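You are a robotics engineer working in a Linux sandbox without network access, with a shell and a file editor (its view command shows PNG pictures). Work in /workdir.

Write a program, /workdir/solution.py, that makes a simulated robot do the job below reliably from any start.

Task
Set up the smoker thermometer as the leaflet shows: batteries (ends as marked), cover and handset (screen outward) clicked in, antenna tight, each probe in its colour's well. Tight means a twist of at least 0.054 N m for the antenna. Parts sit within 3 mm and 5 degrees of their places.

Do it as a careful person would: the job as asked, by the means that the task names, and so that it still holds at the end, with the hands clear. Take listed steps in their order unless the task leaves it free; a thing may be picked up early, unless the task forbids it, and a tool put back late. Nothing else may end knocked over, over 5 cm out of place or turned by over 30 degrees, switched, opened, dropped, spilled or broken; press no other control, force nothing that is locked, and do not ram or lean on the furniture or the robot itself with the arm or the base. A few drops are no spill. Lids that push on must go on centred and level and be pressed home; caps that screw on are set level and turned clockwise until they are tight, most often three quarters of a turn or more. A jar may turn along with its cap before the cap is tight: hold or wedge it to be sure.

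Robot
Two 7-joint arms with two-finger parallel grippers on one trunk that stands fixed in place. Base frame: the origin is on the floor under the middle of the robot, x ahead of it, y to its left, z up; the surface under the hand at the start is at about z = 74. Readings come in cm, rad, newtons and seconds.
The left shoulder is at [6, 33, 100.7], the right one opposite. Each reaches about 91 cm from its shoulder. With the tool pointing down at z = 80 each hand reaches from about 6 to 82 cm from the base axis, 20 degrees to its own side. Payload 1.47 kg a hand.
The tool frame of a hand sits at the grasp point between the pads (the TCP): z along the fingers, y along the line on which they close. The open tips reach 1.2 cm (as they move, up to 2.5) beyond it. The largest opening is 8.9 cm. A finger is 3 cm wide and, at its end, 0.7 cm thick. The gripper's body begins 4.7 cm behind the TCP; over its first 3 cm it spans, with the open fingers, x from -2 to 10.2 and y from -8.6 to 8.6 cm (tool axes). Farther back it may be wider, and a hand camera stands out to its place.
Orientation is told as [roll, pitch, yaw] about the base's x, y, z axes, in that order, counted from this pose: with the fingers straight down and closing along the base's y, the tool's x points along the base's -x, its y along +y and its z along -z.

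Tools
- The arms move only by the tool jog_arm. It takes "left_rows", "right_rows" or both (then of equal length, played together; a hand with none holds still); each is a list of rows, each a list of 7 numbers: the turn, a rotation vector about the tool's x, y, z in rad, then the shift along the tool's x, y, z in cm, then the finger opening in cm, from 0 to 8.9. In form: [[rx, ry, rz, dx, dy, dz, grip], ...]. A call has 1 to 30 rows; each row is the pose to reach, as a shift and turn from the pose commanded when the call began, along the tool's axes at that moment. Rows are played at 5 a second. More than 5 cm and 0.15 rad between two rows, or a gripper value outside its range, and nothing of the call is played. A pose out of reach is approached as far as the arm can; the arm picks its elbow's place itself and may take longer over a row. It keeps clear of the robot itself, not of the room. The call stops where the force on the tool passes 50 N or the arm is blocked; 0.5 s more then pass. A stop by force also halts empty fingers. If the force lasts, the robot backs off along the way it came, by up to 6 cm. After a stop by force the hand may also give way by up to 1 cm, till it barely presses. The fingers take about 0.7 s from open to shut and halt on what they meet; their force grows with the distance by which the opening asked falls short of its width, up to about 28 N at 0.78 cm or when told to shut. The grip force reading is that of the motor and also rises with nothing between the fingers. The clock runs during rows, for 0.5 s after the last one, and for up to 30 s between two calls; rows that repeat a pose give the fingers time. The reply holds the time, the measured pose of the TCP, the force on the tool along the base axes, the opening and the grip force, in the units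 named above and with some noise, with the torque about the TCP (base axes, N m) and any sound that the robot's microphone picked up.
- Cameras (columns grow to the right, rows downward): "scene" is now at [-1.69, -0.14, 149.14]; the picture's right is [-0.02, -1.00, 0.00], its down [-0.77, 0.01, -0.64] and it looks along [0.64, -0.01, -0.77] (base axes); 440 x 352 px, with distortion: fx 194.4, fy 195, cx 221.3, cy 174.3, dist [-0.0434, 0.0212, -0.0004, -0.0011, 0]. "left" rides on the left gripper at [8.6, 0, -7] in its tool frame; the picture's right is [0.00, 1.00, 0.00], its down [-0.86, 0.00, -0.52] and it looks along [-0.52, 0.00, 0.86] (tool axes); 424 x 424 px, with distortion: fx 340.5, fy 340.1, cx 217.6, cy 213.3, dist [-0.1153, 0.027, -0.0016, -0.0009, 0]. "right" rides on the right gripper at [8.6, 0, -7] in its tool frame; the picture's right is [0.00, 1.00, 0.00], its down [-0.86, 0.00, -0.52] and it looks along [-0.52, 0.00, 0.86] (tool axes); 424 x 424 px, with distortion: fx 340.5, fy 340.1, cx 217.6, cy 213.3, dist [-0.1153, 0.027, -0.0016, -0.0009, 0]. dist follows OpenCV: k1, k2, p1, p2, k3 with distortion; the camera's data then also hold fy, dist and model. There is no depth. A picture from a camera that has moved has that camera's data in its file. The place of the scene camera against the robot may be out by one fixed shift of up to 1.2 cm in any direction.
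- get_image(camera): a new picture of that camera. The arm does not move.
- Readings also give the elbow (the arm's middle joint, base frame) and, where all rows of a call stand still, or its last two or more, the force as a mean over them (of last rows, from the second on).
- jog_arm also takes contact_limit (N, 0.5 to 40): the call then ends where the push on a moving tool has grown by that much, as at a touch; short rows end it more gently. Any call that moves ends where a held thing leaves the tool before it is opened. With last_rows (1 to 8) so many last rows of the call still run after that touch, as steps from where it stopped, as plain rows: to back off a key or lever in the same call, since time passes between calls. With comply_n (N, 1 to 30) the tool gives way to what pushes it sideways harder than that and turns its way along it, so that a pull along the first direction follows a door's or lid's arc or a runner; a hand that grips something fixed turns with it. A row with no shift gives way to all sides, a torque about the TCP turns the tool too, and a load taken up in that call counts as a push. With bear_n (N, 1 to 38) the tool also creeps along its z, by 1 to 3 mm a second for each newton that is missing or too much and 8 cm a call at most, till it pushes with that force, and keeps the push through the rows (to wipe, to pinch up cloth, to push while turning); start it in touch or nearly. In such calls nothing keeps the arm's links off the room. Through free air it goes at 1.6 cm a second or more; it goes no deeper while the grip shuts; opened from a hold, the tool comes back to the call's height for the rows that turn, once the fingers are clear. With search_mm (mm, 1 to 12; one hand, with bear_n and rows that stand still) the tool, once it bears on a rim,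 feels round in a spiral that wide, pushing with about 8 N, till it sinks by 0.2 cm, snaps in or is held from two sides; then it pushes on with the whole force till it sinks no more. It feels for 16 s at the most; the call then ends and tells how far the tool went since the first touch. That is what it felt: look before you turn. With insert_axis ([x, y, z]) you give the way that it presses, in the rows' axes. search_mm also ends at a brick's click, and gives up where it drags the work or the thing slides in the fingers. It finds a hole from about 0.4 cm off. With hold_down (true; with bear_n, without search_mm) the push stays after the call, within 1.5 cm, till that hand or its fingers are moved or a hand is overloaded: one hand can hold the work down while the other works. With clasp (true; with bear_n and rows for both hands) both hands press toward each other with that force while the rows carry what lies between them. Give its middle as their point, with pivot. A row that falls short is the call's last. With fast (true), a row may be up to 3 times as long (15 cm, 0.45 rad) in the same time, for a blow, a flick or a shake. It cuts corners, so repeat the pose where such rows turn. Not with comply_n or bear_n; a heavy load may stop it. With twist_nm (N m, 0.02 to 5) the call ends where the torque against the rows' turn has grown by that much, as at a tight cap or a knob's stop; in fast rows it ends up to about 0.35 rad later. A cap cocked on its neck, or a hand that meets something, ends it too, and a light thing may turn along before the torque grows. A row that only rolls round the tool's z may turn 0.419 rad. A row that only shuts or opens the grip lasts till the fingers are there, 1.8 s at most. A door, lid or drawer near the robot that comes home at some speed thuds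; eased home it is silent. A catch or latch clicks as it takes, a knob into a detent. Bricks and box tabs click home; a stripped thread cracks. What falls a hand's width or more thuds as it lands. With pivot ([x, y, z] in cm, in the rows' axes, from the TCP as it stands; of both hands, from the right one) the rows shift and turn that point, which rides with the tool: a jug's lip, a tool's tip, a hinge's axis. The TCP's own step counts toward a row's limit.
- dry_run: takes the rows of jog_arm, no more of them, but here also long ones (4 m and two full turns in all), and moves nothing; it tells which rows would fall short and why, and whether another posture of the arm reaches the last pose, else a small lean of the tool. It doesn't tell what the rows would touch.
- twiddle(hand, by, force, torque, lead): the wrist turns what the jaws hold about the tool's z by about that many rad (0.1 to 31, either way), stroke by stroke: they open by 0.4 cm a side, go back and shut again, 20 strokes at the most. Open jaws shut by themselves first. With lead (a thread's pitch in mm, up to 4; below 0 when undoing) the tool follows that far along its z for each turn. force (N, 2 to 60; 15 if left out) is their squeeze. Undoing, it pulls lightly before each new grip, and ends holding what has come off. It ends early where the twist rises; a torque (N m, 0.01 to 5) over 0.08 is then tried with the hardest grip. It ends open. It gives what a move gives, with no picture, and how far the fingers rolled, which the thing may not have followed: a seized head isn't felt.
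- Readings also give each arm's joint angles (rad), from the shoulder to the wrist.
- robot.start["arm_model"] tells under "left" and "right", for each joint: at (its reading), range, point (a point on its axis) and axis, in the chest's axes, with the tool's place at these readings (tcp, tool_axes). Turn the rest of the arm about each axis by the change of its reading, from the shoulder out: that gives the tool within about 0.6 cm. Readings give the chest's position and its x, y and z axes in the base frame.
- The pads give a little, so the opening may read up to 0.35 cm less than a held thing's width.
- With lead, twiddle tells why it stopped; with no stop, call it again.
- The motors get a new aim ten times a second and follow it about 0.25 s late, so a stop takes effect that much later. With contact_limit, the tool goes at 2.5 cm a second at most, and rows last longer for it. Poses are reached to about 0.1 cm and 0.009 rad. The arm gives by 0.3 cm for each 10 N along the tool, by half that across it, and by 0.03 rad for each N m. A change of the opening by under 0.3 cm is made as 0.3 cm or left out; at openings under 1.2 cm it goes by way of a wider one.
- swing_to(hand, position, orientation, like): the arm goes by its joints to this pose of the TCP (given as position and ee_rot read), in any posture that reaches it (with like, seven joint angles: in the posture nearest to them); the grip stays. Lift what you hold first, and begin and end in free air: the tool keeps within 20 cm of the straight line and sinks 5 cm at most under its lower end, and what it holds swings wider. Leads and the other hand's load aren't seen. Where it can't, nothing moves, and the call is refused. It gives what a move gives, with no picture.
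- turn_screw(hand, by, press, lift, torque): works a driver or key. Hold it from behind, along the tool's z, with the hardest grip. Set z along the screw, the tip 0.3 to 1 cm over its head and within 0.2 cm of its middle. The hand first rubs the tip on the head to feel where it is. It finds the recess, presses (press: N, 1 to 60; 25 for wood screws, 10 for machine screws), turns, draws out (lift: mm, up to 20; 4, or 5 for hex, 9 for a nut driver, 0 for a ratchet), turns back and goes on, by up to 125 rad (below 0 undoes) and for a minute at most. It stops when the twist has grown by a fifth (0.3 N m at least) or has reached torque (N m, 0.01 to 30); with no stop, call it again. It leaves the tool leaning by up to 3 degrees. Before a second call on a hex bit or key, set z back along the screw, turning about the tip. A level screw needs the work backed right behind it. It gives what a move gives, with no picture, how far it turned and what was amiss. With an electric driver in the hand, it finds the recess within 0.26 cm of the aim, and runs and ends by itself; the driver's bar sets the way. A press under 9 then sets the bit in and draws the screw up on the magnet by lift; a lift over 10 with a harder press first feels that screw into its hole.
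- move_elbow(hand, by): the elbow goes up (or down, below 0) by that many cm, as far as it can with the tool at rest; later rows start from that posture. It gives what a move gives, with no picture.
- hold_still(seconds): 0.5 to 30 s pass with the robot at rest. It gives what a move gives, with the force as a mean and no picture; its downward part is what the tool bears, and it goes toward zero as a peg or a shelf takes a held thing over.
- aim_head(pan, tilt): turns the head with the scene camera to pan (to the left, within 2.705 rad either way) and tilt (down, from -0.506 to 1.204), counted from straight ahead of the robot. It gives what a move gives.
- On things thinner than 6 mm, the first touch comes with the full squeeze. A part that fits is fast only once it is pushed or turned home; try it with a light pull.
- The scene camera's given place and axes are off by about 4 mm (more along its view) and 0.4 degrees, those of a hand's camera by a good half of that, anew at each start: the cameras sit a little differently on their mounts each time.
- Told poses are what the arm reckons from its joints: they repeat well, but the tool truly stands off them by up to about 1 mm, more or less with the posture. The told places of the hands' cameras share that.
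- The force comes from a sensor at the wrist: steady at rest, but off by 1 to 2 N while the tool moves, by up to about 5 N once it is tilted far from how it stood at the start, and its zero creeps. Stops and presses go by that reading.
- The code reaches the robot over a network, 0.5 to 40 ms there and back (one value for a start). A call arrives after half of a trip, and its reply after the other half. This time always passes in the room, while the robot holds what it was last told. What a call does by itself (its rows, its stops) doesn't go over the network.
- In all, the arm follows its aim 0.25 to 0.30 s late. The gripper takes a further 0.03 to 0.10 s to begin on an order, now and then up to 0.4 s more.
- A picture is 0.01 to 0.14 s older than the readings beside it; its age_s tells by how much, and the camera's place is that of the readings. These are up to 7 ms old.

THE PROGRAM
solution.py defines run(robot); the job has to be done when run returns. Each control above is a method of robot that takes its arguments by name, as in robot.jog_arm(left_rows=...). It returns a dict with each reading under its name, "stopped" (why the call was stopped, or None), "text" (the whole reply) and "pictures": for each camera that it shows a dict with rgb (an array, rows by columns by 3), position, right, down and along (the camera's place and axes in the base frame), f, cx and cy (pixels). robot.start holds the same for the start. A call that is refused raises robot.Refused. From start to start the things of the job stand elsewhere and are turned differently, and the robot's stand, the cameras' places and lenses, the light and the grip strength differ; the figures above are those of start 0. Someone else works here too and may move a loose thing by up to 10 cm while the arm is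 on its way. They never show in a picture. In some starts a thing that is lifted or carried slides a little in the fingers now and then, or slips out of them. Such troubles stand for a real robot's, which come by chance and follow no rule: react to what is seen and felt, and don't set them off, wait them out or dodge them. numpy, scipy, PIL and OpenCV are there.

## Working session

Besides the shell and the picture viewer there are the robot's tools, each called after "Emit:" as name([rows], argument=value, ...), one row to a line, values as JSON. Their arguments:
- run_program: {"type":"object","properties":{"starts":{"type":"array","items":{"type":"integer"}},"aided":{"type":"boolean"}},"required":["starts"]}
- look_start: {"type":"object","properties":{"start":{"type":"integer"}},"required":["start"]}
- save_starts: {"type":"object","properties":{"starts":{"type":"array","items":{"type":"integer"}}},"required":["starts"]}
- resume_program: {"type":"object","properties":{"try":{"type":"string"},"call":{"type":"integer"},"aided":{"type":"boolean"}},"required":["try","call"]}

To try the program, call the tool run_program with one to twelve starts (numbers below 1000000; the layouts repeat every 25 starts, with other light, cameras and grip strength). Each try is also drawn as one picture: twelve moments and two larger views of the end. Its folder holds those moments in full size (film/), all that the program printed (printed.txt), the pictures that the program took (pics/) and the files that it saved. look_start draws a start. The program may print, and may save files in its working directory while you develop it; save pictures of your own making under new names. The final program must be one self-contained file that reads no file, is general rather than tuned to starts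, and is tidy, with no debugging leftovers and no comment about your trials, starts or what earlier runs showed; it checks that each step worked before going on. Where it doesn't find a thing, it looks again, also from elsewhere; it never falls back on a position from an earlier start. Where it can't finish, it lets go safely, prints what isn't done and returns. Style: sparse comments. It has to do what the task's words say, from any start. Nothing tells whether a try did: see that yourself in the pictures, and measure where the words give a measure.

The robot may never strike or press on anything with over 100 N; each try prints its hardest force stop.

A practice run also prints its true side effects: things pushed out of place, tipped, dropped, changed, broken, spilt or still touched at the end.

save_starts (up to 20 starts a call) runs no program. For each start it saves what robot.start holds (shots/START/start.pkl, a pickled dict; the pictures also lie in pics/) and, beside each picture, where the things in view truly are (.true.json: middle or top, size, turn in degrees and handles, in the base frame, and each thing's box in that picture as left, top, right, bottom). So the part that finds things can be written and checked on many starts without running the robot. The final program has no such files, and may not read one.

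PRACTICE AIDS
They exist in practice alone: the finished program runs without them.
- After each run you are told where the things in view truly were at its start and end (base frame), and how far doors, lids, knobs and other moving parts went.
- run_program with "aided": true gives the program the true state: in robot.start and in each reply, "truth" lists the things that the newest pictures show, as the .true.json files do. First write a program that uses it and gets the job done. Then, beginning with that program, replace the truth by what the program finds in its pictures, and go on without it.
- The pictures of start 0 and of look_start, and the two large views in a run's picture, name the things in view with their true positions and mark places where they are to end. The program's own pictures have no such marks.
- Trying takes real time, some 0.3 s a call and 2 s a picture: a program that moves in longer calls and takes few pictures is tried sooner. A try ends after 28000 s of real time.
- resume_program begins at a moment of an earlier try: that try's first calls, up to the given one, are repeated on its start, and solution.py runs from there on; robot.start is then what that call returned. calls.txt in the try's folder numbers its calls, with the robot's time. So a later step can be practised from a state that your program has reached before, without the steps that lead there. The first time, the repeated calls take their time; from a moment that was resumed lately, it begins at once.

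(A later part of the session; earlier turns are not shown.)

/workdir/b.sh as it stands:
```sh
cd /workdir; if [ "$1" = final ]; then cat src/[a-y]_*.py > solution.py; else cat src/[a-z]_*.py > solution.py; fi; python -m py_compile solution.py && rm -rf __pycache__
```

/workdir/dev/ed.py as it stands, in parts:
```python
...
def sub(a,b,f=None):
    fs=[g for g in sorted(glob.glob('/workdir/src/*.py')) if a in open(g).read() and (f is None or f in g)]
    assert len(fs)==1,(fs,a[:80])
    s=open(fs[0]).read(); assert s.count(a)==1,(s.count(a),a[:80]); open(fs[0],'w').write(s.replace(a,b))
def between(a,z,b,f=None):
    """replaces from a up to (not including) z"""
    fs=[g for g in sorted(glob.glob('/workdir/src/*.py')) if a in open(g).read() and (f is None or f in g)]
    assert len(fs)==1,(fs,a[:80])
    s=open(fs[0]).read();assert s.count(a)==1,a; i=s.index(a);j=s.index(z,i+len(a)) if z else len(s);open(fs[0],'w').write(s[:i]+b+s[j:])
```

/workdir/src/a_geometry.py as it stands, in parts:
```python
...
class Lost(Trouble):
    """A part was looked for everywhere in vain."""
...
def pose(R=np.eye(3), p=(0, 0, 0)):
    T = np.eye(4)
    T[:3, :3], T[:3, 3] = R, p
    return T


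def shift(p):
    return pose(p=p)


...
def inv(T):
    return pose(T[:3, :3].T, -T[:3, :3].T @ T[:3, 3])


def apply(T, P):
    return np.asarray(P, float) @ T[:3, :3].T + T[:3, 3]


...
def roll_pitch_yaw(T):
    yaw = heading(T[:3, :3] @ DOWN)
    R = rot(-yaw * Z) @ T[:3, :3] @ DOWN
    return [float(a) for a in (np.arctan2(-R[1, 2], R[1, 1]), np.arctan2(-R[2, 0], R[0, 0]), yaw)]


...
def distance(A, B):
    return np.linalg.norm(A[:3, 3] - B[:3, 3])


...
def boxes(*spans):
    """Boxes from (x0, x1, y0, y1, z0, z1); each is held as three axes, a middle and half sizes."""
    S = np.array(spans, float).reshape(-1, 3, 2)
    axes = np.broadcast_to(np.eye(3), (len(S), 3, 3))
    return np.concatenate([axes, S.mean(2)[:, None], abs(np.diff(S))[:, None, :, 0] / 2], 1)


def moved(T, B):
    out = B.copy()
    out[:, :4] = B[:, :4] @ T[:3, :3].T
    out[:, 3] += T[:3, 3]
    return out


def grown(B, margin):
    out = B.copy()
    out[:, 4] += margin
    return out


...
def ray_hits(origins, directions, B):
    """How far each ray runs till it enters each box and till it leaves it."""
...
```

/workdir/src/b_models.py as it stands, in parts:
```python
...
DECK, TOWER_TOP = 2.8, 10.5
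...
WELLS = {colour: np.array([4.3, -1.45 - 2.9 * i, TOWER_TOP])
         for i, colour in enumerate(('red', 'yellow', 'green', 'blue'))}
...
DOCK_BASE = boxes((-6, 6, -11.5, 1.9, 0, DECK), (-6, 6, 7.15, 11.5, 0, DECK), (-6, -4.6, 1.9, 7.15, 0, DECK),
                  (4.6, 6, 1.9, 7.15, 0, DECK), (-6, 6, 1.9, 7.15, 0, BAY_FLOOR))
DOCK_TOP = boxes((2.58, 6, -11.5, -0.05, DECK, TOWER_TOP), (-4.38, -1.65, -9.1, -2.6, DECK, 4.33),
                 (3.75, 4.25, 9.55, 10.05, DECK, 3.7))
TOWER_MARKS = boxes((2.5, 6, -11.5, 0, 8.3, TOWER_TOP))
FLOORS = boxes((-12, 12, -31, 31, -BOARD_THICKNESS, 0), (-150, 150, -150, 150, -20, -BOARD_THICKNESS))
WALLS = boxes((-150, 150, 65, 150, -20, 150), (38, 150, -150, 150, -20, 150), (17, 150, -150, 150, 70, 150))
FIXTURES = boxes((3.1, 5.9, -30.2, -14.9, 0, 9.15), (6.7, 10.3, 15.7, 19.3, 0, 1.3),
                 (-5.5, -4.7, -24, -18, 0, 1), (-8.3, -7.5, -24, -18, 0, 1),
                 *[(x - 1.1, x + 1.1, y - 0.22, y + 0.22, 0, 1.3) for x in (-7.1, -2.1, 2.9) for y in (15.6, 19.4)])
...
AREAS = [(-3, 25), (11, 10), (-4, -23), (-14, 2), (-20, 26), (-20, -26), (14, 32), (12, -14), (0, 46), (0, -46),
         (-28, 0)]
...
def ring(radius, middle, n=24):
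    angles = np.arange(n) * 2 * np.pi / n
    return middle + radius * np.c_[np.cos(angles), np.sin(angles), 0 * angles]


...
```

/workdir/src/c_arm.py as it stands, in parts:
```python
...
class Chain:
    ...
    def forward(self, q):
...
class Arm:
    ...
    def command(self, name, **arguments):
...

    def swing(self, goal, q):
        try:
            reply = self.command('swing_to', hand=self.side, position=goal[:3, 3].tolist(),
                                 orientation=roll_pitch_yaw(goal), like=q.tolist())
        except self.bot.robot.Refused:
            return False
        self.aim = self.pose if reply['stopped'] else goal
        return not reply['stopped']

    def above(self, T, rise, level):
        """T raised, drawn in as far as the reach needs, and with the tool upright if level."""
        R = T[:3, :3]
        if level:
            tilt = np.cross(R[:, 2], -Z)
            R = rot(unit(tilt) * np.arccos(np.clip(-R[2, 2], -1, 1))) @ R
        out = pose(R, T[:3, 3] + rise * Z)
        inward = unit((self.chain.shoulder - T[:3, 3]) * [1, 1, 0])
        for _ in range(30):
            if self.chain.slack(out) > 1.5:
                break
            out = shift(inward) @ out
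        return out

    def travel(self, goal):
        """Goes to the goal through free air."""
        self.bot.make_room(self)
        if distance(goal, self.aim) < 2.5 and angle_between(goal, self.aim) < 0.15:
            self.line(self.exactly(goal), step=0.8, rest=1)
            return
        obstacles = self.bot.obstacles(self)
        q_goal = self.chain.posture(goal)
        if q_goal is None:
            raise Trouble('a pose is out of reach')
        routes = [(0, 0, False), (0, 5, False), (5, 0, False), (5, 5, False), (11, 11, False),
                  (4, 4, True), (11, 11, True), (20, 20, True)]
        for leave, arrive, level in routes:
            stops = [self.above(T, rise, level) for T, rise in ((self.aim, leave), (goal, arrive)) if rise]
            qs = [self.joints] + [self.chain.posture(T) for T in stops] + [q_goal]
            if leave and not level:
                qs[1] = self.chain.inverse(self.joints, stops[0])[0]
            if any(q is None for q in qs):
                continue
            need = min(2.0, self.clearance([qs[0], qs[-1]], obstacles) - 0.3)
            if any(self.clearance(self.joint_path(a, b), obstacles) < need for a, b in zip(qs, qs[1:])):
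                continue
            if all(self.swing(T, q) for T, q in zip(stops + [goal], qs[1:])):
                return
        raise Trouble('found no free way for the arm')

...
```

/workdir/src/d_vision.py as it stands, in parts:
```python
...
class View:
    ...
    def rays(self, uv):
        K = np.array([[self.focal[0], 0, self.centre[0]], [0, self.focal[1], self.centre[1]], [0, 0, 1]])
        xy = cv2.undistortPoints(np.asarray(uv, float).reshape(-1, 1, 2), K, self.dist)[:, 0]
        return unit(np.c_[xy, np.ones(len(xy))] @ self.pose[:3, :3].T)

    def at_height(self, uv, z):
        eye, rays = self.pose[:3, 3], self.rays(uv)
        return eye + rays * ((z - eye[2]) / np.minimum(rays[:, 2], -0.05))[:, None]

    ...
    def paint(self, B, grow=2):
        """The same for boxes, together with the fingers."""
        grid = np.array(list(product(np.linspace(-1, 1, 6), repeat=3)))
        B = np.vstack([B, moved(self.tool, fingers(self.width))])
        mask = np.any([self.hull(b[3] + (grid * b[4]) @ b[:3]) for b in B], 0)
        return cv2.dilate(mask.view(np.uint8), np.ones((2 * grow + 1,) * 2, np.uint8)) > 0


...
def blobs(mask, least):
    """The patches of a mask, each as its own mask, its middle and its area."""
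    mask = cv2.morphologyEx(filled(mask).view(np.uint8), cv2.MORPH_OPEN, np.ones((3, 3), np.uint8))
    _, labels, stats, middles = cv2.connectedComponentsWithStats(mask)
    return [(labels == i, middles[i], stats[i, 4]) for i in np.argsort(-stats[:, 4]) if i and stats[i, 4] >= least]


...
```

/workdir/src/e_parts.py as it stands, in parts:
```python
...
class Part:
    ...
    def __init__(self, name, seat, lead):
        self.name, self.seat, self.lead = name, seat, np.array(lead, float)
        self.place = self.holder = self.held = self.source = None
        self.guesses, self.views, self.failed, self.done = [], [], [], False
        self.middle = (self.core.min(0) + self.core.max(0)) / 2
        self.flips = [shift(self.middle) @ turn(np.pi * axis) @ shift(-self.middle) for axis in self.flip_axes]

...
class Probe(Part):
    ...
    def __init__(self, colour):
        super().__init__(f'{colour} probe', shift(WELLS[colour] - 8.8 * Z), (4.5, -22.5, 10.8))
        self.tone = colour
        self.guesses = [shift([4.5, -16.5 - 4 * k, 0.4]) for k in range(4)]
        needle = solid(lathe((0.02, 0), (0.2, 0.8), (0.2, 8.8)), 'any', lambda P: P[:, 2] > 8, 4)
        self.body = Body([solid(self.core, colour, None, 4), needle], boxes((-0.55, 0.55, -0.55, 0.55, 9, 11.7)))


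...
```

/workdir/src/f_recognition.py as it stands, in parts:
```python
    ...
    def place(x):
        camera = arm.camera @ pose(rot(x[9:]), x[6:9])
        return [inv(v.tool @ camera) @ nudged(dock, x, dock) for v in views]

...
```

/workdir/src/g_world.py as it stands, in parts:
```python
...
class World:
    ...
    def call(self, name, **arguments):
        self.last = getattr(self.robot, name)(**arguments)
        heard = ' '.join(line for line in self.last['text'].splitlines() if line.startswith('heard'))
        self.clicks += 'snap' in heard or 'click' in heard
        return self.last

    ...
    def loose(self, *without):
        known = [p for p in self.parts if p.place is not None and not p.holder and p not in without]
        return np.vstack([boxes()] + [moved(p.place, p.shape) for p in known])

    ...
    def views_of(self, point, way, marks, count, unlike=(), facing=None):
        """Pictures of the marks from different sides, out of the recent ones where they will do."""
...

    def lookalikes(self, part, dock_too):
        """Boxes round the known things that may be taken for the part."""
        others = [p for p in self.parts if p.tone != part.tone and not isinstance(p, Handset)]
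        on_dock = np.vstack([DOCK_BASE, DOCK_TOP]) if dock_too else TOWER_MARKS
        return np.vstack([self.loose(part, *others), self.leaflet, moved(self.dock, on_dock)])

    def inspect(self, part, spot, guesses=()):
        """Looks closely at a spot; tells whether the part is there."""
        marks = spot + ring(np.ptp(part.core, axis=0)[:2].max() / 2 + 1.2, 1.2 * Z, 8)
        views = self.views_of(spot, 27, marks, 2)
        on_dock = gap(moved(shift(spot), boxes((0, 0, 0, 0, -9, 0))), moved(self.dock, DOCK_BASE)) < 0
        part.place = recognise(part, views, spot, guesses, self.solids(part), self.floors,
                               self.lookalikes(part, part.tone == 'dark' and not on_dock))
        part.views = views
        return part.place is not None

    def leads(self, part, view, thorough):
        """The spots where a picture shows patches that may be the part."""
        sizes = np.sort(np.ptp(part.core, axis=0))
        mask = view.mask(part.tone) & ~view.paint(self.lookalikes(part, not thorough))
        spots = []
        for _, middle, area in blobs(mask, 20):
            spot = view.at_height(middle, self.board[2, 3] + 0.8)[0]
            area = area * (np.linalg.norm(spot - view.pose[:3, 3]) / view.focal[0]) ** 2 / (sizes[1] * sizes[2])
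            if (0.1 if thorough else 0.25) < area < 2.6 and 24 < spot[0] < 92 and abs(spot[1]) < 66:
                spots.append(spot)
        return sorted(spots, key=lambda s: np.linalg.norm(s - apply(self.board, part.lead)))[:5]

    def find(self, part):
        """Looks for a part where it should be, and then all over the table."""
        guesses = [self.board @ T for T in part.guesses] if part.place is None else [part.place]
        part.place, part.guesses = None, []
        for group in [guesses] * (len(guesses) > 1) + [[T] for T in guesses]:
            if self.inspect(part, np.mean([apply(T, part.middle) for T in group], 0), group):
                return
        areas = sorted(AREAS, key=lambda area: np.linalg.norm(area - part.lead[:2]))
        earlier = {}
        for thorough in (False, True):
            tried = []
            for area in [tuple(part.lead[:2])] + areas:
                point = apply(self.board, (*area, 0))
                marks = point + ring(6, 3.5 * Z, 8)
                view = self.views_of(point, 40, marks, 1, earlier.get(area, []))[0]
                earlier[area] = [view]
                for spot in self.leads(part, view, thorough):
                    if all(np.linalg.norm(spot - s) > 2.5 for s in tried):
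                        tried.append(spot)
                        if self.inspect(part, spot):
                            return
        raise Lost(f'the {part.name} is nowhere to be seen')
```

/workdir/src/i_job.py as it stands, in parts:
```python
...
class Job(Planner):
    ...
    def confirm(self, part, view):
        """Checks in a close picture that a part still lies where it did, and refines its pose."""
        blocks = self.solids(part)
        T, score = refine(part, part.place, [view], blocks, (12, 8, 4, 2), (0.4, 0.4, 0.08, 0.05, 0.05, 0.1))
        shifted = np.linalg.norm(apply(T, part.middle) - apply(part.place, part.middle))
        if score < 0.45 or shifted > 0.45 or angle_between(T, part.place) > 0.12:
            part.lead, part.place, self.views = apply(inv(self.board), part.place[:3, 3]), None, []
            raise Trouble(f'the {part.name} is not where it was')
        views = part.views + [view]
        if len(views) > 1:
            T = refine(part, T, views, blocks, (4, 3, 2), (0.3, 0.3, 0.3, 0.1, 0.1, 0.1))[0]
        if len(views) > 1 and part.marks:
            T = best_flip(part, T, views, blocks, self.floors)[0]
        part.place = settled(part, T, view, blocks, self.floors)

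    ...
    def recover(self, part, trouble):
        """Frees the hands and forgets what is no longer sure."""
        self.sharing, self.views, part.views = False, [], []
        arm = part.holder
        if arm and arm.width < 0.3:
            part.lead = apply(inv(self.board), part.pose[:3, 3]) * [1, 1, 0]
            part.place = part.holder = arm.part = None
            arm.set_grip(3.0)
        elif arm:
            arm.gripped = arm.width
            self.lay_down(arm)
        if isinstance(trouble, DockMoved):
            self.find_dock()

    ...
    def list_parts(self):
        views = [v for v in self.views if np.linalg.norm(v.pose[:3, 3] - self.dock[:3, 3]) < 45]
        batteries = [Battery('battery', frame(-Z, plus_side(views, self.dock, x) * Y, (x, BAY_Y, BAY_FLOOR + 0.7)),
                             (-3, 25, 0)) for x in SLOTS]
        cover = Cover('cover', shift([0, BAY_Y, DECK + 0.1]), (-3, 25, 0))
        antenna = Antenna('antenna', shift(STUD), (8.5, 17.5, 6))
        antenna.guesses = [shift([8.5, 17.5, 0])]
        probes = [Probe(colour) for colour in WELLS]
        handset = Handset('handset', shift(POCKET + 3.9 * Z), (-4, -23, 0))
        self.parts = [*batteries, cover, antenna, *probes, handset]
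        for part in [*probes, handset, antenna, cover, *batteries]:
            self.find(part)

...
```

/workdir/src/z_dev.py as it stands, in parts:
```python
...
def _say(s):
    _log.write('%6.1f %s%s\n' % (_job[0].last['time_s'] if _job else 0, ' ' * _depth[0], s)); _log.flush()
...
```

```bash
cd /workdir && PYTHONPATH=dev python - <<'E'
from ed import *
between('''    def swing(self, goal, q):''', '''    def above(self''', '''    def swing(self, goal, q, splits=4):
        """Goes straight by the joints, in shorter legs if the whole way is refused."""
        try:
            reply = self.command('swing_to', hand=self.side, position=goal[:3, 3].tolist(),
                                 orientation=roll_pitch_yaw(goal), like=q.tolist())
        except self.bot.robot.Refused:
            half = (self.joints + q) / 2
            legs = ((self.chain.forward(half)[0], half), (goal, q))
            return splits > 0 and all(self.swing(*leg, splits - 1) for leg in legs)
        self.aim = self.pose if reply['stopped'] else goal
        return not reply['stopped']

''')
sub('''        for leave, arrive, level in routes:
            stops = [self.above(T, rise, level) for T, rise in ((self.aim, leave), (goal, arrive)) if rise]''',
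'''        floor = self.aim[2, 3]
        for leave, arrive, level in routes:
            leave = leave and max(floor + leave - self.aim[2, 3], 0.1)
            stops = [self.above(T, rise, level) for T, rise in ((self.aim, leave), (goal, arrive)) if rise]''')

# where things are looked for
sub('''        self.guesses, self.views, self.failed, self.done = [], [], [], False''',
    '''        self.stands, self.views, self.failed, self.done = [], [], [], False''')
sub('''        self.guesses = [shift([4.5, -16.5 - 4 * k, 0.4]) for k in range(4)]''',
    '''        self.stands = [shift([4.5, -16.5 - 4 * k, 0.4]) for k in range(4)]''')
sub('''        antenna.guesses = [shift([8.5, 17.5, 0])]''', '''        antenna.stands = [shift([8.5, 17.5, 0])]''')
sub('''TOWER_MARKS = boxes((2.5, 6, -11.5, 0, 8.3, TOWER_TOP))
''', '''WELL_MARKS = {colour: boxes((x - 1.3, x + 1.3, y - 1.3, y + 1.3, z - 0.1, z), (2.5, 2.6, y - 1, y + 1, 8.4, 10.2))
              for colour, (x, y, z) in WELLS.items()}
''')
between('''    def lookalikes(self''', '''    def inspect(self''', '''    def lookalikes(self, part, dock_too):
        """Boxes round the known things that may be taken for the part."""
        others = [p for p in self.parts if p.tone != part.tone and not isinstance(p, Handset)]
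        on_dock = [WELL_MARKS[colour] for colour in WELLS if part.tone in (colour, 'orange')]
        on_dock += [boxes()] + [DOCK_BASE, DOCK_TOP] * dock_too
        return np.vstack([self.loose(part, *others), self.leaflet, moved(self.dock, np.vstack(on_dock))])

''')
between('''    def leads(self''', None, '''    def leads(self, part, view, thorough):
        """The spots where a picture shows patches that may be the part."""
        sizes, eye = np.sort(np.ptp(part.core, axis=0)), view.pose[:3, 3]
        mask = view.mask(part.tone) & ~view.paint(self.lookalikes(part, not thorough))
        raised_places = grown(moved(self.board, FIXTURES[:1]), 1), grown(moved(self.dock, DOCK_TOP[:1]), 1)
        spots = []
        for _, middle, pixels in blobs(mask, 20):
            ray = view.rays(middle)
            enter, leave = ray_hits(eye, ray, np.vstack(raised_places))
            for spot in [view.at_height(middle, self.board[2, 3] + 0.8)[0], *(eye + np.outer(enter[enter < leave], ray))]:
                area = pixels * (np.linalg.norm(spot - eye) / view.focal[0]) ** 2 / (sizes[1] * sizes[2])
                if (0.1 if thorough else 0.25) < area < 2.6 and 24 < spot[0] < 92 and abs(spot[1]) < 66:
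                    spots.append(spot)
        return sorted(spots, key=lambda s: np.linalg.norm(s - apply(self.board, part.lead)))[:5]

    def scan(self, part, area, thorough, tried, unlike):
        """Looks over an area of the table, and closely at what may be the part."""
        point = apply(self.board, (*area, 0))
        unlike.append(self.views_of(point, 40, point + ring(6, 3.5 * Z, 8), 1, unlike[-1:])[0])
        for spot in self.leads(part, unlike[-1], thorough):
            if all(np.linalg.norm(spot - s) > 2.5 for s in tried):
                tried.append(spot)
                if self.inspect(part, spot):
                    return True
        return False

    def find(self, part):
        """Looks for a part where it should be, then where it may have fallen, then all over the table."""
        lead = apply(self.board, part.lead)
        stands = [self.board @ T for T in part.stands]
        groups = [] if part.place is None else [[part.place]]
        groups += [g for g in (stands, [self.dock @ part.seat])
                   if any(np.hypot(*(T[:2, 3] - lead[:2])) < 4 for T in g)]
        part.place = None
        for group in groups + [[T] for g in groups if len(g) > 1 for T in g]:
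            if self.inspect(part, np.mean([apply(T, part.middle) for T in group], 0), group):
                return
        here = tuple(part.lead[:2])
        areas = sorted(AREAS, key=lambda area: np.linalg.norm(area - part.lead[:2]))
        tried, earlier = [], {area: [] for area in [here] + areas}
        for thorough, some in ((False, [here] + areas[:2]), (True, [here]), (False, areas[2:]), (True, areas)):
            tried = [] if thorough else tried
            if any(self.scan(part, area, thorough, tried, earlier[area]) for area in some):
                return
        raise Lost(f'the {part.name} is nowhere to be seen')
''')
E
cat dev/ed.py; tail -5 src/g_world.py; head -8 src/h_planning.py
```

```text
import glob
def sub(a,b,f=None):
    fs=[g for g in sorted(glob.glob('/workdir/src/*.py')) if a in open(g).read() and (f is None or f in g)]
    assert len(fs)==1,(fs,a[:80])
    s=open(fs[0]).read(); assert s.count(a)==1,(s.count(a),a[:80]); open(fs[0],'w').write(s.replace(a,b))
def between(a,z,b,f=None):
    """replaces from a up to (not including) z"""
    fs=[g for g in sorted(glob.glob('/workdir/src/*.py')) if a in open(g).read() and (f is None or f in g)]
    assert len(fs)==1,(fs,a[:80])
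    s=open(fs[0]).read();assert s.count(a)==1,a; i=s.index(a);j=s.index(z,i+len(a)) if z else len(s);open(fs[0],'w').write(s[:i]+b+s[j:])
        for thorough, some in ((False, [here] + areas[:2]), (True, [here]), (False, areas[2:]), (True, areas)):
            tried = [] if thorough else tried
            if any(self.scan(part, area, thorough, tried, earlier[area]) for area in some):
                return
        raise Lost(f'the {part.name} is nowhere to be seen')


# ---------------------------------------------------------------- planning

Choice = namedtuple('Choice', 'cost arm grasp tool', defaults=(None, None, None))
NO_CHOICE = Choice(np.inf)
SHUT = Grasp(None, 0.0, 0.0, 0)
HANDOVER_COST, DETOUR_COST = 5, 14
```

```bash
cd /workdir && PYTHONPATH=dev python - <<'E'
from ed import *
sub('''        lead = apply(self.board, part.lead)
        stands = [self.board @ T for T in part.stands]
        groups = [] if part.place is None else [[part.place]]
        groups += [g for g in (stands, [self.dock @ part.seat])
                   if any(np.hypot(*(T[:2, 3] - lead[:2])) < 4 for T in g)]
        part.place = None
''', '''        groups = []
        if part.place is not None:
            groups.append([part.place])
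            self.lose(part)
        lead = apply(self.board, part.lead)
        groups += [group for group in ([self.board @ T for T in part.stands], [self.dock @ part.seat])
                   if any(np.hypot(*(T[:2, 3] - lead[:2])) < 4 for T in group)]
''')
sub('''    def find(self, part):''', '''    def lose(self, part):
        """Keeps of a part's place no more than a lead for the search."""
        part.lead = apply(inv(self.board) @ part.pose, part.middle)
        if part.holder:
            part.holder.part = None
        part.place = part.holder = None

    def find(self, part):''')
sub('''            part.lead, part.place, self.views = apply(inv(self.board), part.place[:3, 3]), None, []
''', '''            self.lose(part)
            self.views = []
''')
sub('''            part.lead = apply(inv(self.board), part.pose[:3, 3]) * [1, 1, 0]
            part.place = part.holder = arm.part = None
''', '''            self.lose(part)
''')
sub('''        return sorted(spots, key=lambda s: np.linalg.norm(s - apply(self.board, part.lead)))[:5]''',
    '''        return sorted(spots, key=lambda s: np.hypot(*(s - apply(self.board, part.lead))[:2]))[:5]''')
E
cat >> src/z_dev.py <<'E'

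# ---- fault injection
FAULTS = ''
_swing = Arm.swing
_rng = [None]
def _faulty(self, goal, q, splits=4):
    part = self.part
    if _rng[0] is None:
        _rng[0] = np.random.default_rng(int(abs(sum(self.bot.robot.start['pictures']['scene']['position'])) * 1e4))
        kinds = {}
        for p in self.bot.parts: kinds.setdefault(type(p).__name__[0], []).append(p)
    if part and splits == 4 and type(part).__name__[0] in FAULTS and type(part) not in _dropped and distance(goal, self.aim) > 6:
        _dropped.add(type(part))
        u = _rng[0].uniform(0.05, 0.9)
        half = self.joints + u * (q - self.joints)
        _swing(self, self.chain.forward(half)[0], half)
        _say('INJECT drop %s u %.2f' % (part.name, u))
        self.bot.call('jog_arm', **{self.side + '_rows': [[0, 0, 0, 0, 0, 0, min(self.width + 1.0, 8.9)]] * 3})
        self.bot.call('jog_arm', **{self.side + '_rows': [[0, 0, 0, 0, 0, 0, 0]]})
        self.command('hold_still', seconds=0.5)
    return _swing(self, goal, q, splits)
_dropped = set()
Arm.swing = _faulty
E
sh b.sh
```

```text
(no output)
```

Emit:
run_program(starts=[200,201,202,204,206,207,209,211,212,213,214,215], aided=true)

```text
start 200: the program ran to its end; ended at 608 s after 347 calls; force stops 0; side effects: none; picture: runs/036_start200/film.png
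truly, at the start (base frame, cm): red probe middle [63.7, -21.0, 81.6], turned -90.0 degrees; yellow probe middle [63.7, -29.0, 81.6], turned -90.0 degrees; green probe middle [63.7, -17.0, 81.6], turned -90.0 degrees; blue probe middle [63.7, -25.0, 81.6], turned -90.0 degrees; battery middle [40.4, 23.8, 74.7], turned -90.0 degrees; battery middle [46.3, 14.4, 75.6], turned -172.0 degrees; battery middle [68.5, 24.1, 75.9], turned 41.0 degrees; battery cover middle [56.9, 28.0, 76.3], turned 148.0 degrees; antenna middle [67.7, 17.0, 79.1], turned -90.0 degrees; handset middle [55.6, -34.1, 75.7], turned 15.0 degrees
truly, at the end (base frame, cm): red probe middle [63.5, -1.7, 82.9], turned -89.0 degrees; yellow probe middle [63.5, -4.7, 82.9], turned -179.0 degrees; green probe middle [63.5, -7.5, 82.9], turned -89.0 degrees; blue probe middle [63.5, -10.4, 82.9], turned -89.0 degrees; battery cover middle [59.1, 4.1, 78.4], turned -89.0 degrees; antenna middle [63.0, 9.5, 81.9], turned -90.0 degrees; handset middle [56.2, -6.2, 81.9], turned -90.0 degrees
t 608 cpu 28 pics 58 calls 289

start 201: the program ran to its end; ended at 781 s after 426 calls; force stops 0; side effects: none; picture: runs/036_start201/film.png
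truly, at the start (base frame, cm): yellow probe middle [63.7, -34.0, 81.6], turned -90.0 degrees; green probe middle [63.7, -22.0, 81.6], turned -90.0 degrees; blue probe middle [63.7, -30.0, 81.6], turned -90.0 degrees; battery middle [40.6, 5.4, 74.7], turned -72.0 degrees; battery middle [77.9, 27.7, 74.7], turned -42.0 degrees; battery middle [75.1, -5.4, 74.7], turned -92.0 degrees; battery cover middle [51.9, 22.4, 76.3], turned -23.0 degrees; antenna middle [67.7, 12.0, 79.1], turned -90.0 degrees; handset middle [57.0, -34.5, 76.1], turned 95.0 degrees; thermometer dock middle [59.2, -5.5, 80.4], turned -90.0 degrees; cream prep board middle [59.2, -5.5, 79.2], turned -90.0 degrees
truly, at the end (base frame, cm): red probe middle [63.3, -6.6, 82.9], turned -89.0 degrees; yellow probe middle [63.4, -9.6, 82.9], turned -178.0 degrees; green probe middle [63.5, -12.5, 82.9], turned -89.0 degrees; blue probe middle [63.6, -15.4, 82.9], turned -89.0 degrees; battery cover middle [58.9, -0.9, 78.4], turned -89.0 degrees; antenna middle [62.8, 4.5, 81.9], turned -80.0 degrees; handset middle [56.1, -11.2, 81.9], turned -89.0 degrees
there is no room over the part; trying again
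there is no room over the part; trying again
there is no room over the part; trying again
the battery slipped; trying again
the antenna slipped; trying again
t 781 cpu 62 pics 76 calls 350

start 202: the program ran to its end; ended at 660 s after 367 calls; force stops 0; side effects: none; picture: runs/036_start202/film.png
truly, at the start (base frame, cm): red probe middle [68.7, -31.0, 81.6], turned -90.0 degrees; yellow probe middle [68.7, -39.0, 81.6], turned -90.0 degrees; blue probe middle [68.7, -35.0, 81.6], turned -90.0 degrees; battery middle [51.1, 4.6, 75.5], turned -3.0 degrees; battery middle [55.5, 15.0, 75.9], turned -105.0 degrees; battery middle [75.4, 14.1, 75.9], turned 82.0 degrees; battery cover middle [66.2, 16.0, 76.3], turned -90.0 degrees; antenna middle [72.7, 7.0, 79.1], turned -90.0 degrees; handset middle [62.5, -36.5, 76.1], turned -71.0 degrees; thermometer dock middle [64.2, -10.5, 80.4], turned -90.0 degrees; cream prep board middle [64.2, -10.5, 79.2], turned -90.0 degrees
truly, at the end (base frame, cm): red probe middle [68.5, -11.8, 82.9], turned -90.0 degrees; yellow probe middle [68.4, -14.7, 82.9], turned -70.0 degrees; green probe middle [68.5, -17.7, 82.9], turned -80.0 degrees; blue probe middle [68.4, -20.5, 82.9], turned -90.0 degrees; battery cover middle [64.2, -6.0, 78.4], turned -90.0 degrees; antenna middle [68.2, -0.7, 81.9], turned -91.0 degrees; handset middle [61.1, -16.2, 81.9], turned -91.0 degrees
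t 660 cpu 28 pics 57 calls 306

start 204: the program ran to its end; ended at 661 s after 365 calls; force stops 0; side effects: none; picture: runs/036_start204/film.png
truly, at the start (base frame, cm): red probe middle [63.7, -11.0, 81.6], turned -90.0 degrees; yellow probe middle [63.7, -19.0, 81.6], turned -90.0 degrees; green probe middle [63.7, -7.0, 81.6], turned -90.0 degrees; blue probe middle [63.7, -15.0, 81.6], turned -90.0 degrees; battery middle [43.9, 29.4, 74.7], turned 65.0 degrees; battery middle [52.7, 31.8, 75.9], turned 74.0 degrees; battery middle [70.1, 23.4, 75.9], turned 179.0 degrees; battery cover middle [66.7, 34.7, 76.3], turned -115.0 degrees; antenna middle [67.7, 27.0, 79.1], turned -90.0 degrees; handset middle [48.8, 0.3, 76.1], turned -83.0 degrees; thermometer dock middle [59.2, 9.5, 80.4], turned -90.0 degrees
truly, at the end (base frame, cm): red probe middle [63.4, 8.2, 82.9], turned -88.0 degrees; yellow probe middle [63.4, 5.3, 82.9], turned -10.0 degrees; green probe middle [63.4, 2.4, 82.9], turned -89.0 degrees; blue probe middle [63.5, -0.5, 82.9], turned -79.0 degrees; battery cover middle [59.0, 14.0, 78.4], turned -89.0 degrees; antenna middle [62.9, 19.4, 81.9], turned -90.0 degrees; handset middle [56.1, 3.7, 81.9], turned -89.0 degrees
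t 661 cpu 44 pics 58 calls 307

start 206: the program ran to its end; ended at 662 s after 362 calls; force stops 0; side effects: none; picture: runs/036_start206/film.png
truly, at the start (base frame, cm): red probe middle [68.7, -21.0, 81.6], turned -90.0 degrees; yellow probe middle [68.7, -29.0, 81.6], turned -90.0 degrees; green probe middle [68.7, -17.0, 81.6], turned -90.0 degrees; battery middle [59.3, 22.1, 75.9], turned 69.0 degrees; battery middle [57.0, 29.9, 75.9], turned 130.0 degrees; battery middle [74.3, 1.6, 75.9], turned 177.0 degrees; battery cover middle [75.1, 31.2, 75.7], turned -77.0 degrees; antenna middle [72.7, 17.0, 79.1], turned -90.0 degrees; handset middle [60.4, -15.2, 76.1], turned -85.0 degrees
truly, at the end (base frame, cm): red probe middle [67.5, -1.7, 82.9], turned -68.0 degrees; yellow probe middle [67.6, -4.6, 82.9], turned -8.0 degrees; green probe middle [67.7, -7.5, 82.9], turned -97.0 degrees; blue probe middle [67.8, -10.4, 82.9], turned -68.0 degrees; battery cover middle [63.0, 4.0, 78.4], turned -88.0 degrees; antenna middle [66.9, 9.4, 81.9], turned -89.0 degrees; handset middle [60.3, -6.4, 81.9], turned -88.0 degrees
t 662 cpu 30 pics 61 calls 301

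start 207: the program ran to its end; ended at 482 s after 305 calls; force stops 0; side effects: none; picture: runs/036_start207/film.png
truly, at the start (base frame, cm): red probe middle [68.7, -21.0, 81.6], turned -90.0 degrees; yellow probe middle [68.7, -29.0, 81.6], turned -90.0 degrees; green probe middle [68.7, -17.0, 81.6], turned -90.0 degrees; blue probe middle [68.7, -25.0, 81.6], turned -90.0 degrees; battery middle [52.5, 23.5, 75.9], turned -17.0 degrees; battery middle [62.1, 17.0, 76.3], turned 90.0 degrees; battery middle [65.2, 18.2, 75.9], turned 102.0 degrees; battery cover middle [65.0, 29.2, 75.8], turned -6.0 degrees; antenna middle [72.7, 17.0, 79.1], turned -90.0 degrees; handset middle [55.9, -27.7, 76.1], turned -107.0 degrees; thermometer dock middle [64.2, -0.5, 80.4], turned -90.0 degrees
truly, at the end (base frame, cm): red probe middle [68.7, -21.0, 81.6], turned -90.0 degrees; yellow probe middle [68.7, -29.0, 81.6], turned -90.0 degrees; green probe middle [68.7, -17.0, 81.6], turned -90.0 degrees; blue probe middle [68.7, -25.0, 81.6], turned -90.0 degrees; battery middle [61.4, 4.0, 77.1], turned -90.0 degrees; battery cover middle [63.7, 7.1, 79.1], turned 74.0 degrees; antenna middle [72.7, 17.0, 79.1], turned -90.0 degrees; handset middle [55.9, -27.7, 76.1], turned -107.0 degrees
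the cover slipped; trying again
no way to grasp the cover; trying again
Stopped: the cover is nowhere to be seen. Not done: cover, antenna, red probe, yellow probe, green probe, blue probe, handset.
t 482 cpu 40 pics 97 calls 208

start 209: the program ran to its end; ended at 679 s after 385 calls; force stops 0; side effects: none; picture: runs/036_start209/film.png
truly, at the start (base frame, cm): red probe middle [63.7, -21.0, 81.6], turned -90.0 degrees; yellow probe middle [63.7, -29.0, 81.6], turned -90.0 degrees; green probe middle [63.7, -17.0, 81.6], turned -90.0 degrees; blue probe middle [63.7, -25.0, 81.6], turned -90.0 degrees; battery middle [50.1, 24.0, 75.9], turned 97.0 degrees; battery middle [57.1, 17.0, 76.3], turned 90.0 degrees; battery middle [69.8, -3.1, 75.9], turned -87.0 degrees; battery cover middle [58.2, 28.9, 75.8], turned -178.0 degrees; antenna middle [67.7, 17.0, 79.1], turned -90.0 degrees; handset middle [46.4, -13.2, 75.9], turned 91.0 degrees; thermometer dock middle [59.2, -0.5, 80.4], turned -90.0 degrees
truly, at the end (base frame, cm): red probe middle [63.4, -1.8, 82.9], turned -72.0 degrees; yellow probe middle [63.4, -4.8, 82.9], turned -107.0 degrees; green probe middle [63.4, -7.8, 82.9], turned -89.0 degrees; blue probe middle [63.6, -10.5, 82.9], turned -89.0 degrees; battery cover middle [58.9, 3.9, 78.4], turned 91.0 degrees; antenna middle [62.8, 9.3, 81.9], turned -106.0 degrees; handset middle [56.1, -6.4, 81.9], turned -89.0 degrees
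the battery slipped; trying again
the yellow probe is not where it was; trying again
t 679 cpu 40 pics 65 calls 320

start 211: the program ran to its end; ended at 431 s after 172 calls; force stops 0; side effects: none; picture: runs/036_start211/film.png
truly, at the start (base frame, cm): red probe middle [63.7, -16.0, 81.6], turned -90.0 degrees; yellow probe middle [63.7, -24.0, 81.6], turned -90.0 degrees; green probe middle [63.7, -12.0, 81.6], turned -90.0 degrees; blue probe middle [63.7, -20.0, 81.6], turned -90.0 degrees; battery middle [48.3, 28.5, 75.9], turned -54.0 degrees; battery middle [57.1, 22.0, 76.3], turned 90.0 degrees; battery middle [69.3, 13.6, 75.9], turned 93.0 degrees; battery cover middle [68.6, 33.7, 75.8], turned -166.0 degrees; antenna middle [67.7, 22.0, 79.1], turned -90.0 degrees; handset middle [48.8, -0.8, 76.1], turned -4.0 degrees; thermometer dock middle [59.2, 4.5, 80.4], turned -90.0 degrees; cream prep board middle [59.2, 4.5, 79.2], turned -90.0 degrees
truly, at the end (base frame, cm): red probe middle [63.7, -16.0, 81.6], turned -90.0 degrees; yellow probe middle [63.7, -24.0, 81.6], turned -90.0 degrees; green probe middle [63.7, -12.0, 81.6], turned -90.0 degrees; blue probe middle [63.7, -20.0, 81.6], turned -90.0 degrees; battery middle [48.2, 28.4, 75.9], turned -54.0 degrees; battery middle [57.1, 22.0, 76.3], turned 90.0 degrees; battery middle [66.0, 4.7, 75.9], turned 90.0 degrees; battery cover middle [68.6, 33.7, 75.8], turned -166.0 degrees; antenna middle [67.7, 22.0, 79.1], turned -90.0 degrees; handset middle [48.8, -0.8, 76.1], turned -4.0 degrees
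the fingers missed the battery; trying again
no way to grasp the battery; trying again
no way to grasp the battery; trying again
no way to grasp the battery; trying again
no way to grasp the battery; trying again
no way to grasp the battery; trying again
no way to grasp the battery; trying again
no way to grasp the battery; trying again
Stopped: no way to grasp the battery. Not done: battery, battery, battery, cover, antenna, red probe, yellow probe, green probe, blue probe, handset.
t 431 cpu 214 pics 78 calls 94

start 212: the program ran to its end; ended at 727 s after 443 calls; force stops 0; side effects: none; picture: runs/036_start212/film.png
truly, at the start (base frame, cm): red probe middle [63.7, -11.0, 81.6], turned -90.0 degrees; yellow probe middle [63.7, -19.0, 81.6], turned -90.0 degrees; green probe middle [63.7, -7.0, 81.6], turned -90.0 degrees; blue probe middle [63.7, -15.0, 81.6], turned -90.0 degrees; battery middle [64.6, 37.7, 75.9], turned -88.0 degrees; battery middle [70.4, 34.6, 75.9], turned 116.0 degrees; battery cover middle [56.2, 40.5, 76.3], turned 124.0 degrees; antenna middle [67.7, 27.0, 79.1], turned -90.0 degrees; handset middle [47.3, 0.0, 76.1], turned 165.0 degrees
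truly, at the end (base frame, cm): red probe middle [63.2, 8.1, 82.9], turned -88.0 degrees; yellow probe middle [63.2, 5.2, 82.9], turned -9.0 degrees; green probe middle [63.3, 2.2, 82.9], turned -88.0 degrees; blue probe middle [63.4, -0.6, 82.9], turned -79.0 degrees; battery cover middle [58.7, 13.8, 78.4], turned -88.0 degrees; antenna middle [62.6, 19.2, 81.9], turned -93.0 degrees; handset middle [56.0, 3.5, 81.9], turned -89.0 degrees
the cover is not where it was; trying again
the handset did not click in; trying again
t 726 cpu 34 pics 71 calls 371

start 213: the program ran to its end; ended at 667 s after 365 calls; force stops 0; side effects: none; picture: runs/036_start213/film.png
truly, at the start (base frame, cm): red probe middle [63.7, -16.0, 81.6], turned -90.0 degrees; yellow probe middle [63.7, -24.0, 81.6], turned -90.0 degrees; green probe middle [63.7, -12.0, 81.6], turned -90.0 degrees; blue probe middle [63.7, -20.0, 81.6], turned -90.0 degrees; battery middle [49.7, 23.1, 75.9], turned -18.0 degrees; battery cover middle [52.2, 31.8, 76.3], turned 105.0 degrees; antenna middle [67.7, 22.0, 79.1], turned -90.0 degrees; handset middle [55.1, -20.2, 79.1], turned -147.0 degrees; thermometer dock middle [59.2, 4.5, 80.4], turned -90.0 degrees; cream prep board middle [59.2, 4.5, 79.2], turned -90.0 degrees
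truly, at the end (base frame, cm): red probe middle [63.4, 3.3, 82.9], turned -89.0 degrees; yellow probe middle [63.4, 0.3, 82.9], turned -20.0 degrees; green probe middle [63.5, -2.6, 82.9], turned -78.0 degrees; blue probe middle [63.5, -5.4, 82.9], turned -89.0 degrees; battery cover middle [59.0, 9.0, 78.4], turned -89.0 degrees; antenna middle [62.9, 14.4, 81.9], turned -89.0 degrees; handset middle [56.1, -1.3, 81.9], turned -89.0 degrees
no way to grasp the battery; trying again
t 668 cpu 68 pics 69 calls 296

start 214: the program ran to its end; ended at 759 s after 413 calls; force stops 0; side effects: none; picture: runs/036_start214/film.png
truly, at the start (base frame, cm): red probe middle [68.7, -26.0, 81.6], turned -90.0 degrees; yellow probe middle [68.7, -34.0, 81.6], turned -90.0 degrees; green probe middle [68.7, -22.0, 81.6], turned -90.0 degrees; blue probe middle [68.7, -30.0, 81.6], turned -90.0 degrees; battery middle [61.3, 11.6, 75.9], turned -13.0 degrees; battery middle [55.2, 19.0, 75.9], turned 41.0 degrees; battery middle [67.1, 12.0, 76.3], turned -90.0 degrees; battery cover middle [64.2, 24.7, 75.8], turned -164.0 degrees; antenna middle [72.7, 12.0, 79.1], turned -90.0 degrees; handset middle [58.6, -33.1, 76.1], turned -99.0 degrees; thermometer dock middle [64.2, -5.5, 80.4], turned -90.0 degrees; cream prep board middle [64.2, -5.5, 79.2], turned -90.0 degrees
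truly, at the end (base frame, cm): red probe middle [67.8, -7.1, 82.9], turned -90.0 degrees; yellow probe middle [67.8, -10.0, 82.9], turned -161.0 degrees; green probe middle [67.9, -12.8, 82.9], turned -90.0 degrees; blue probe middle [67.8, -15.8, 82.9], turned -90.0 degrees; battery cover middle [63.5, -1.2, 78.4], turned 90.0 degrees; antenna middle [67.5, 4.1, 81.9], turned -90.0 degrees; handset middle [60.5, -11.5, 81.9], turned -90.0 degrees
the fingers missed the battery; trying again
t 759 cpu 49 pics 61 calls 351

start 215: the program ran to its end; ended at 761 s after 413 calls; force stops 0; side effects: none; picture: runs/036_start215/film.png
truly, at the start (base frame, cm): green probe middle [63.7, -17.0, 81.6], turned -90.0 degrees; battery middle [49.4, 15.9, 75.9], turned -135.0 degrees; battery middle [65.4, 27.8, 75.9], turned -164.0 degrees; battery middle [64.8, 16.6, 75.9], turned -90.0 degrees; battery cover middle [54.3, 28.8, 76.3], turned -61.0 degrees; antenna middle [67.7, 17.0, 79.1], turned -90.0 degrees; handset middle [54.8, -15.4, 76.1], turned -104.0 degrees; thermometer dock middle [59.2, -0.5, 80.4], turned -90.0 degrees
truly, at the end (base frame, cm): red probe middle [63.5, -1.8, 82.9], turned -90.0 degrees; yellow probe middle [63.5, -4.7, 82.9], turned -180.0 degrees; green probe middle [63.5, -7.7, 82.9], turned -89.0 degrees; blue probe middle [63.6, -10.5, 82.9], turned -89.0 degrees; battery cover middle [59.0, 4.0, 78.4], turned -90.0 degrees; antenna middle [63.0, 9.4, 81.9], turned -79.0 degrees; handset middle [56.2, -6.3, 81.9], turned -90.0 degrees
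the fingers met something on the way to the battery; trying again
t 760 cpu 80 pics 69 calls 344
```

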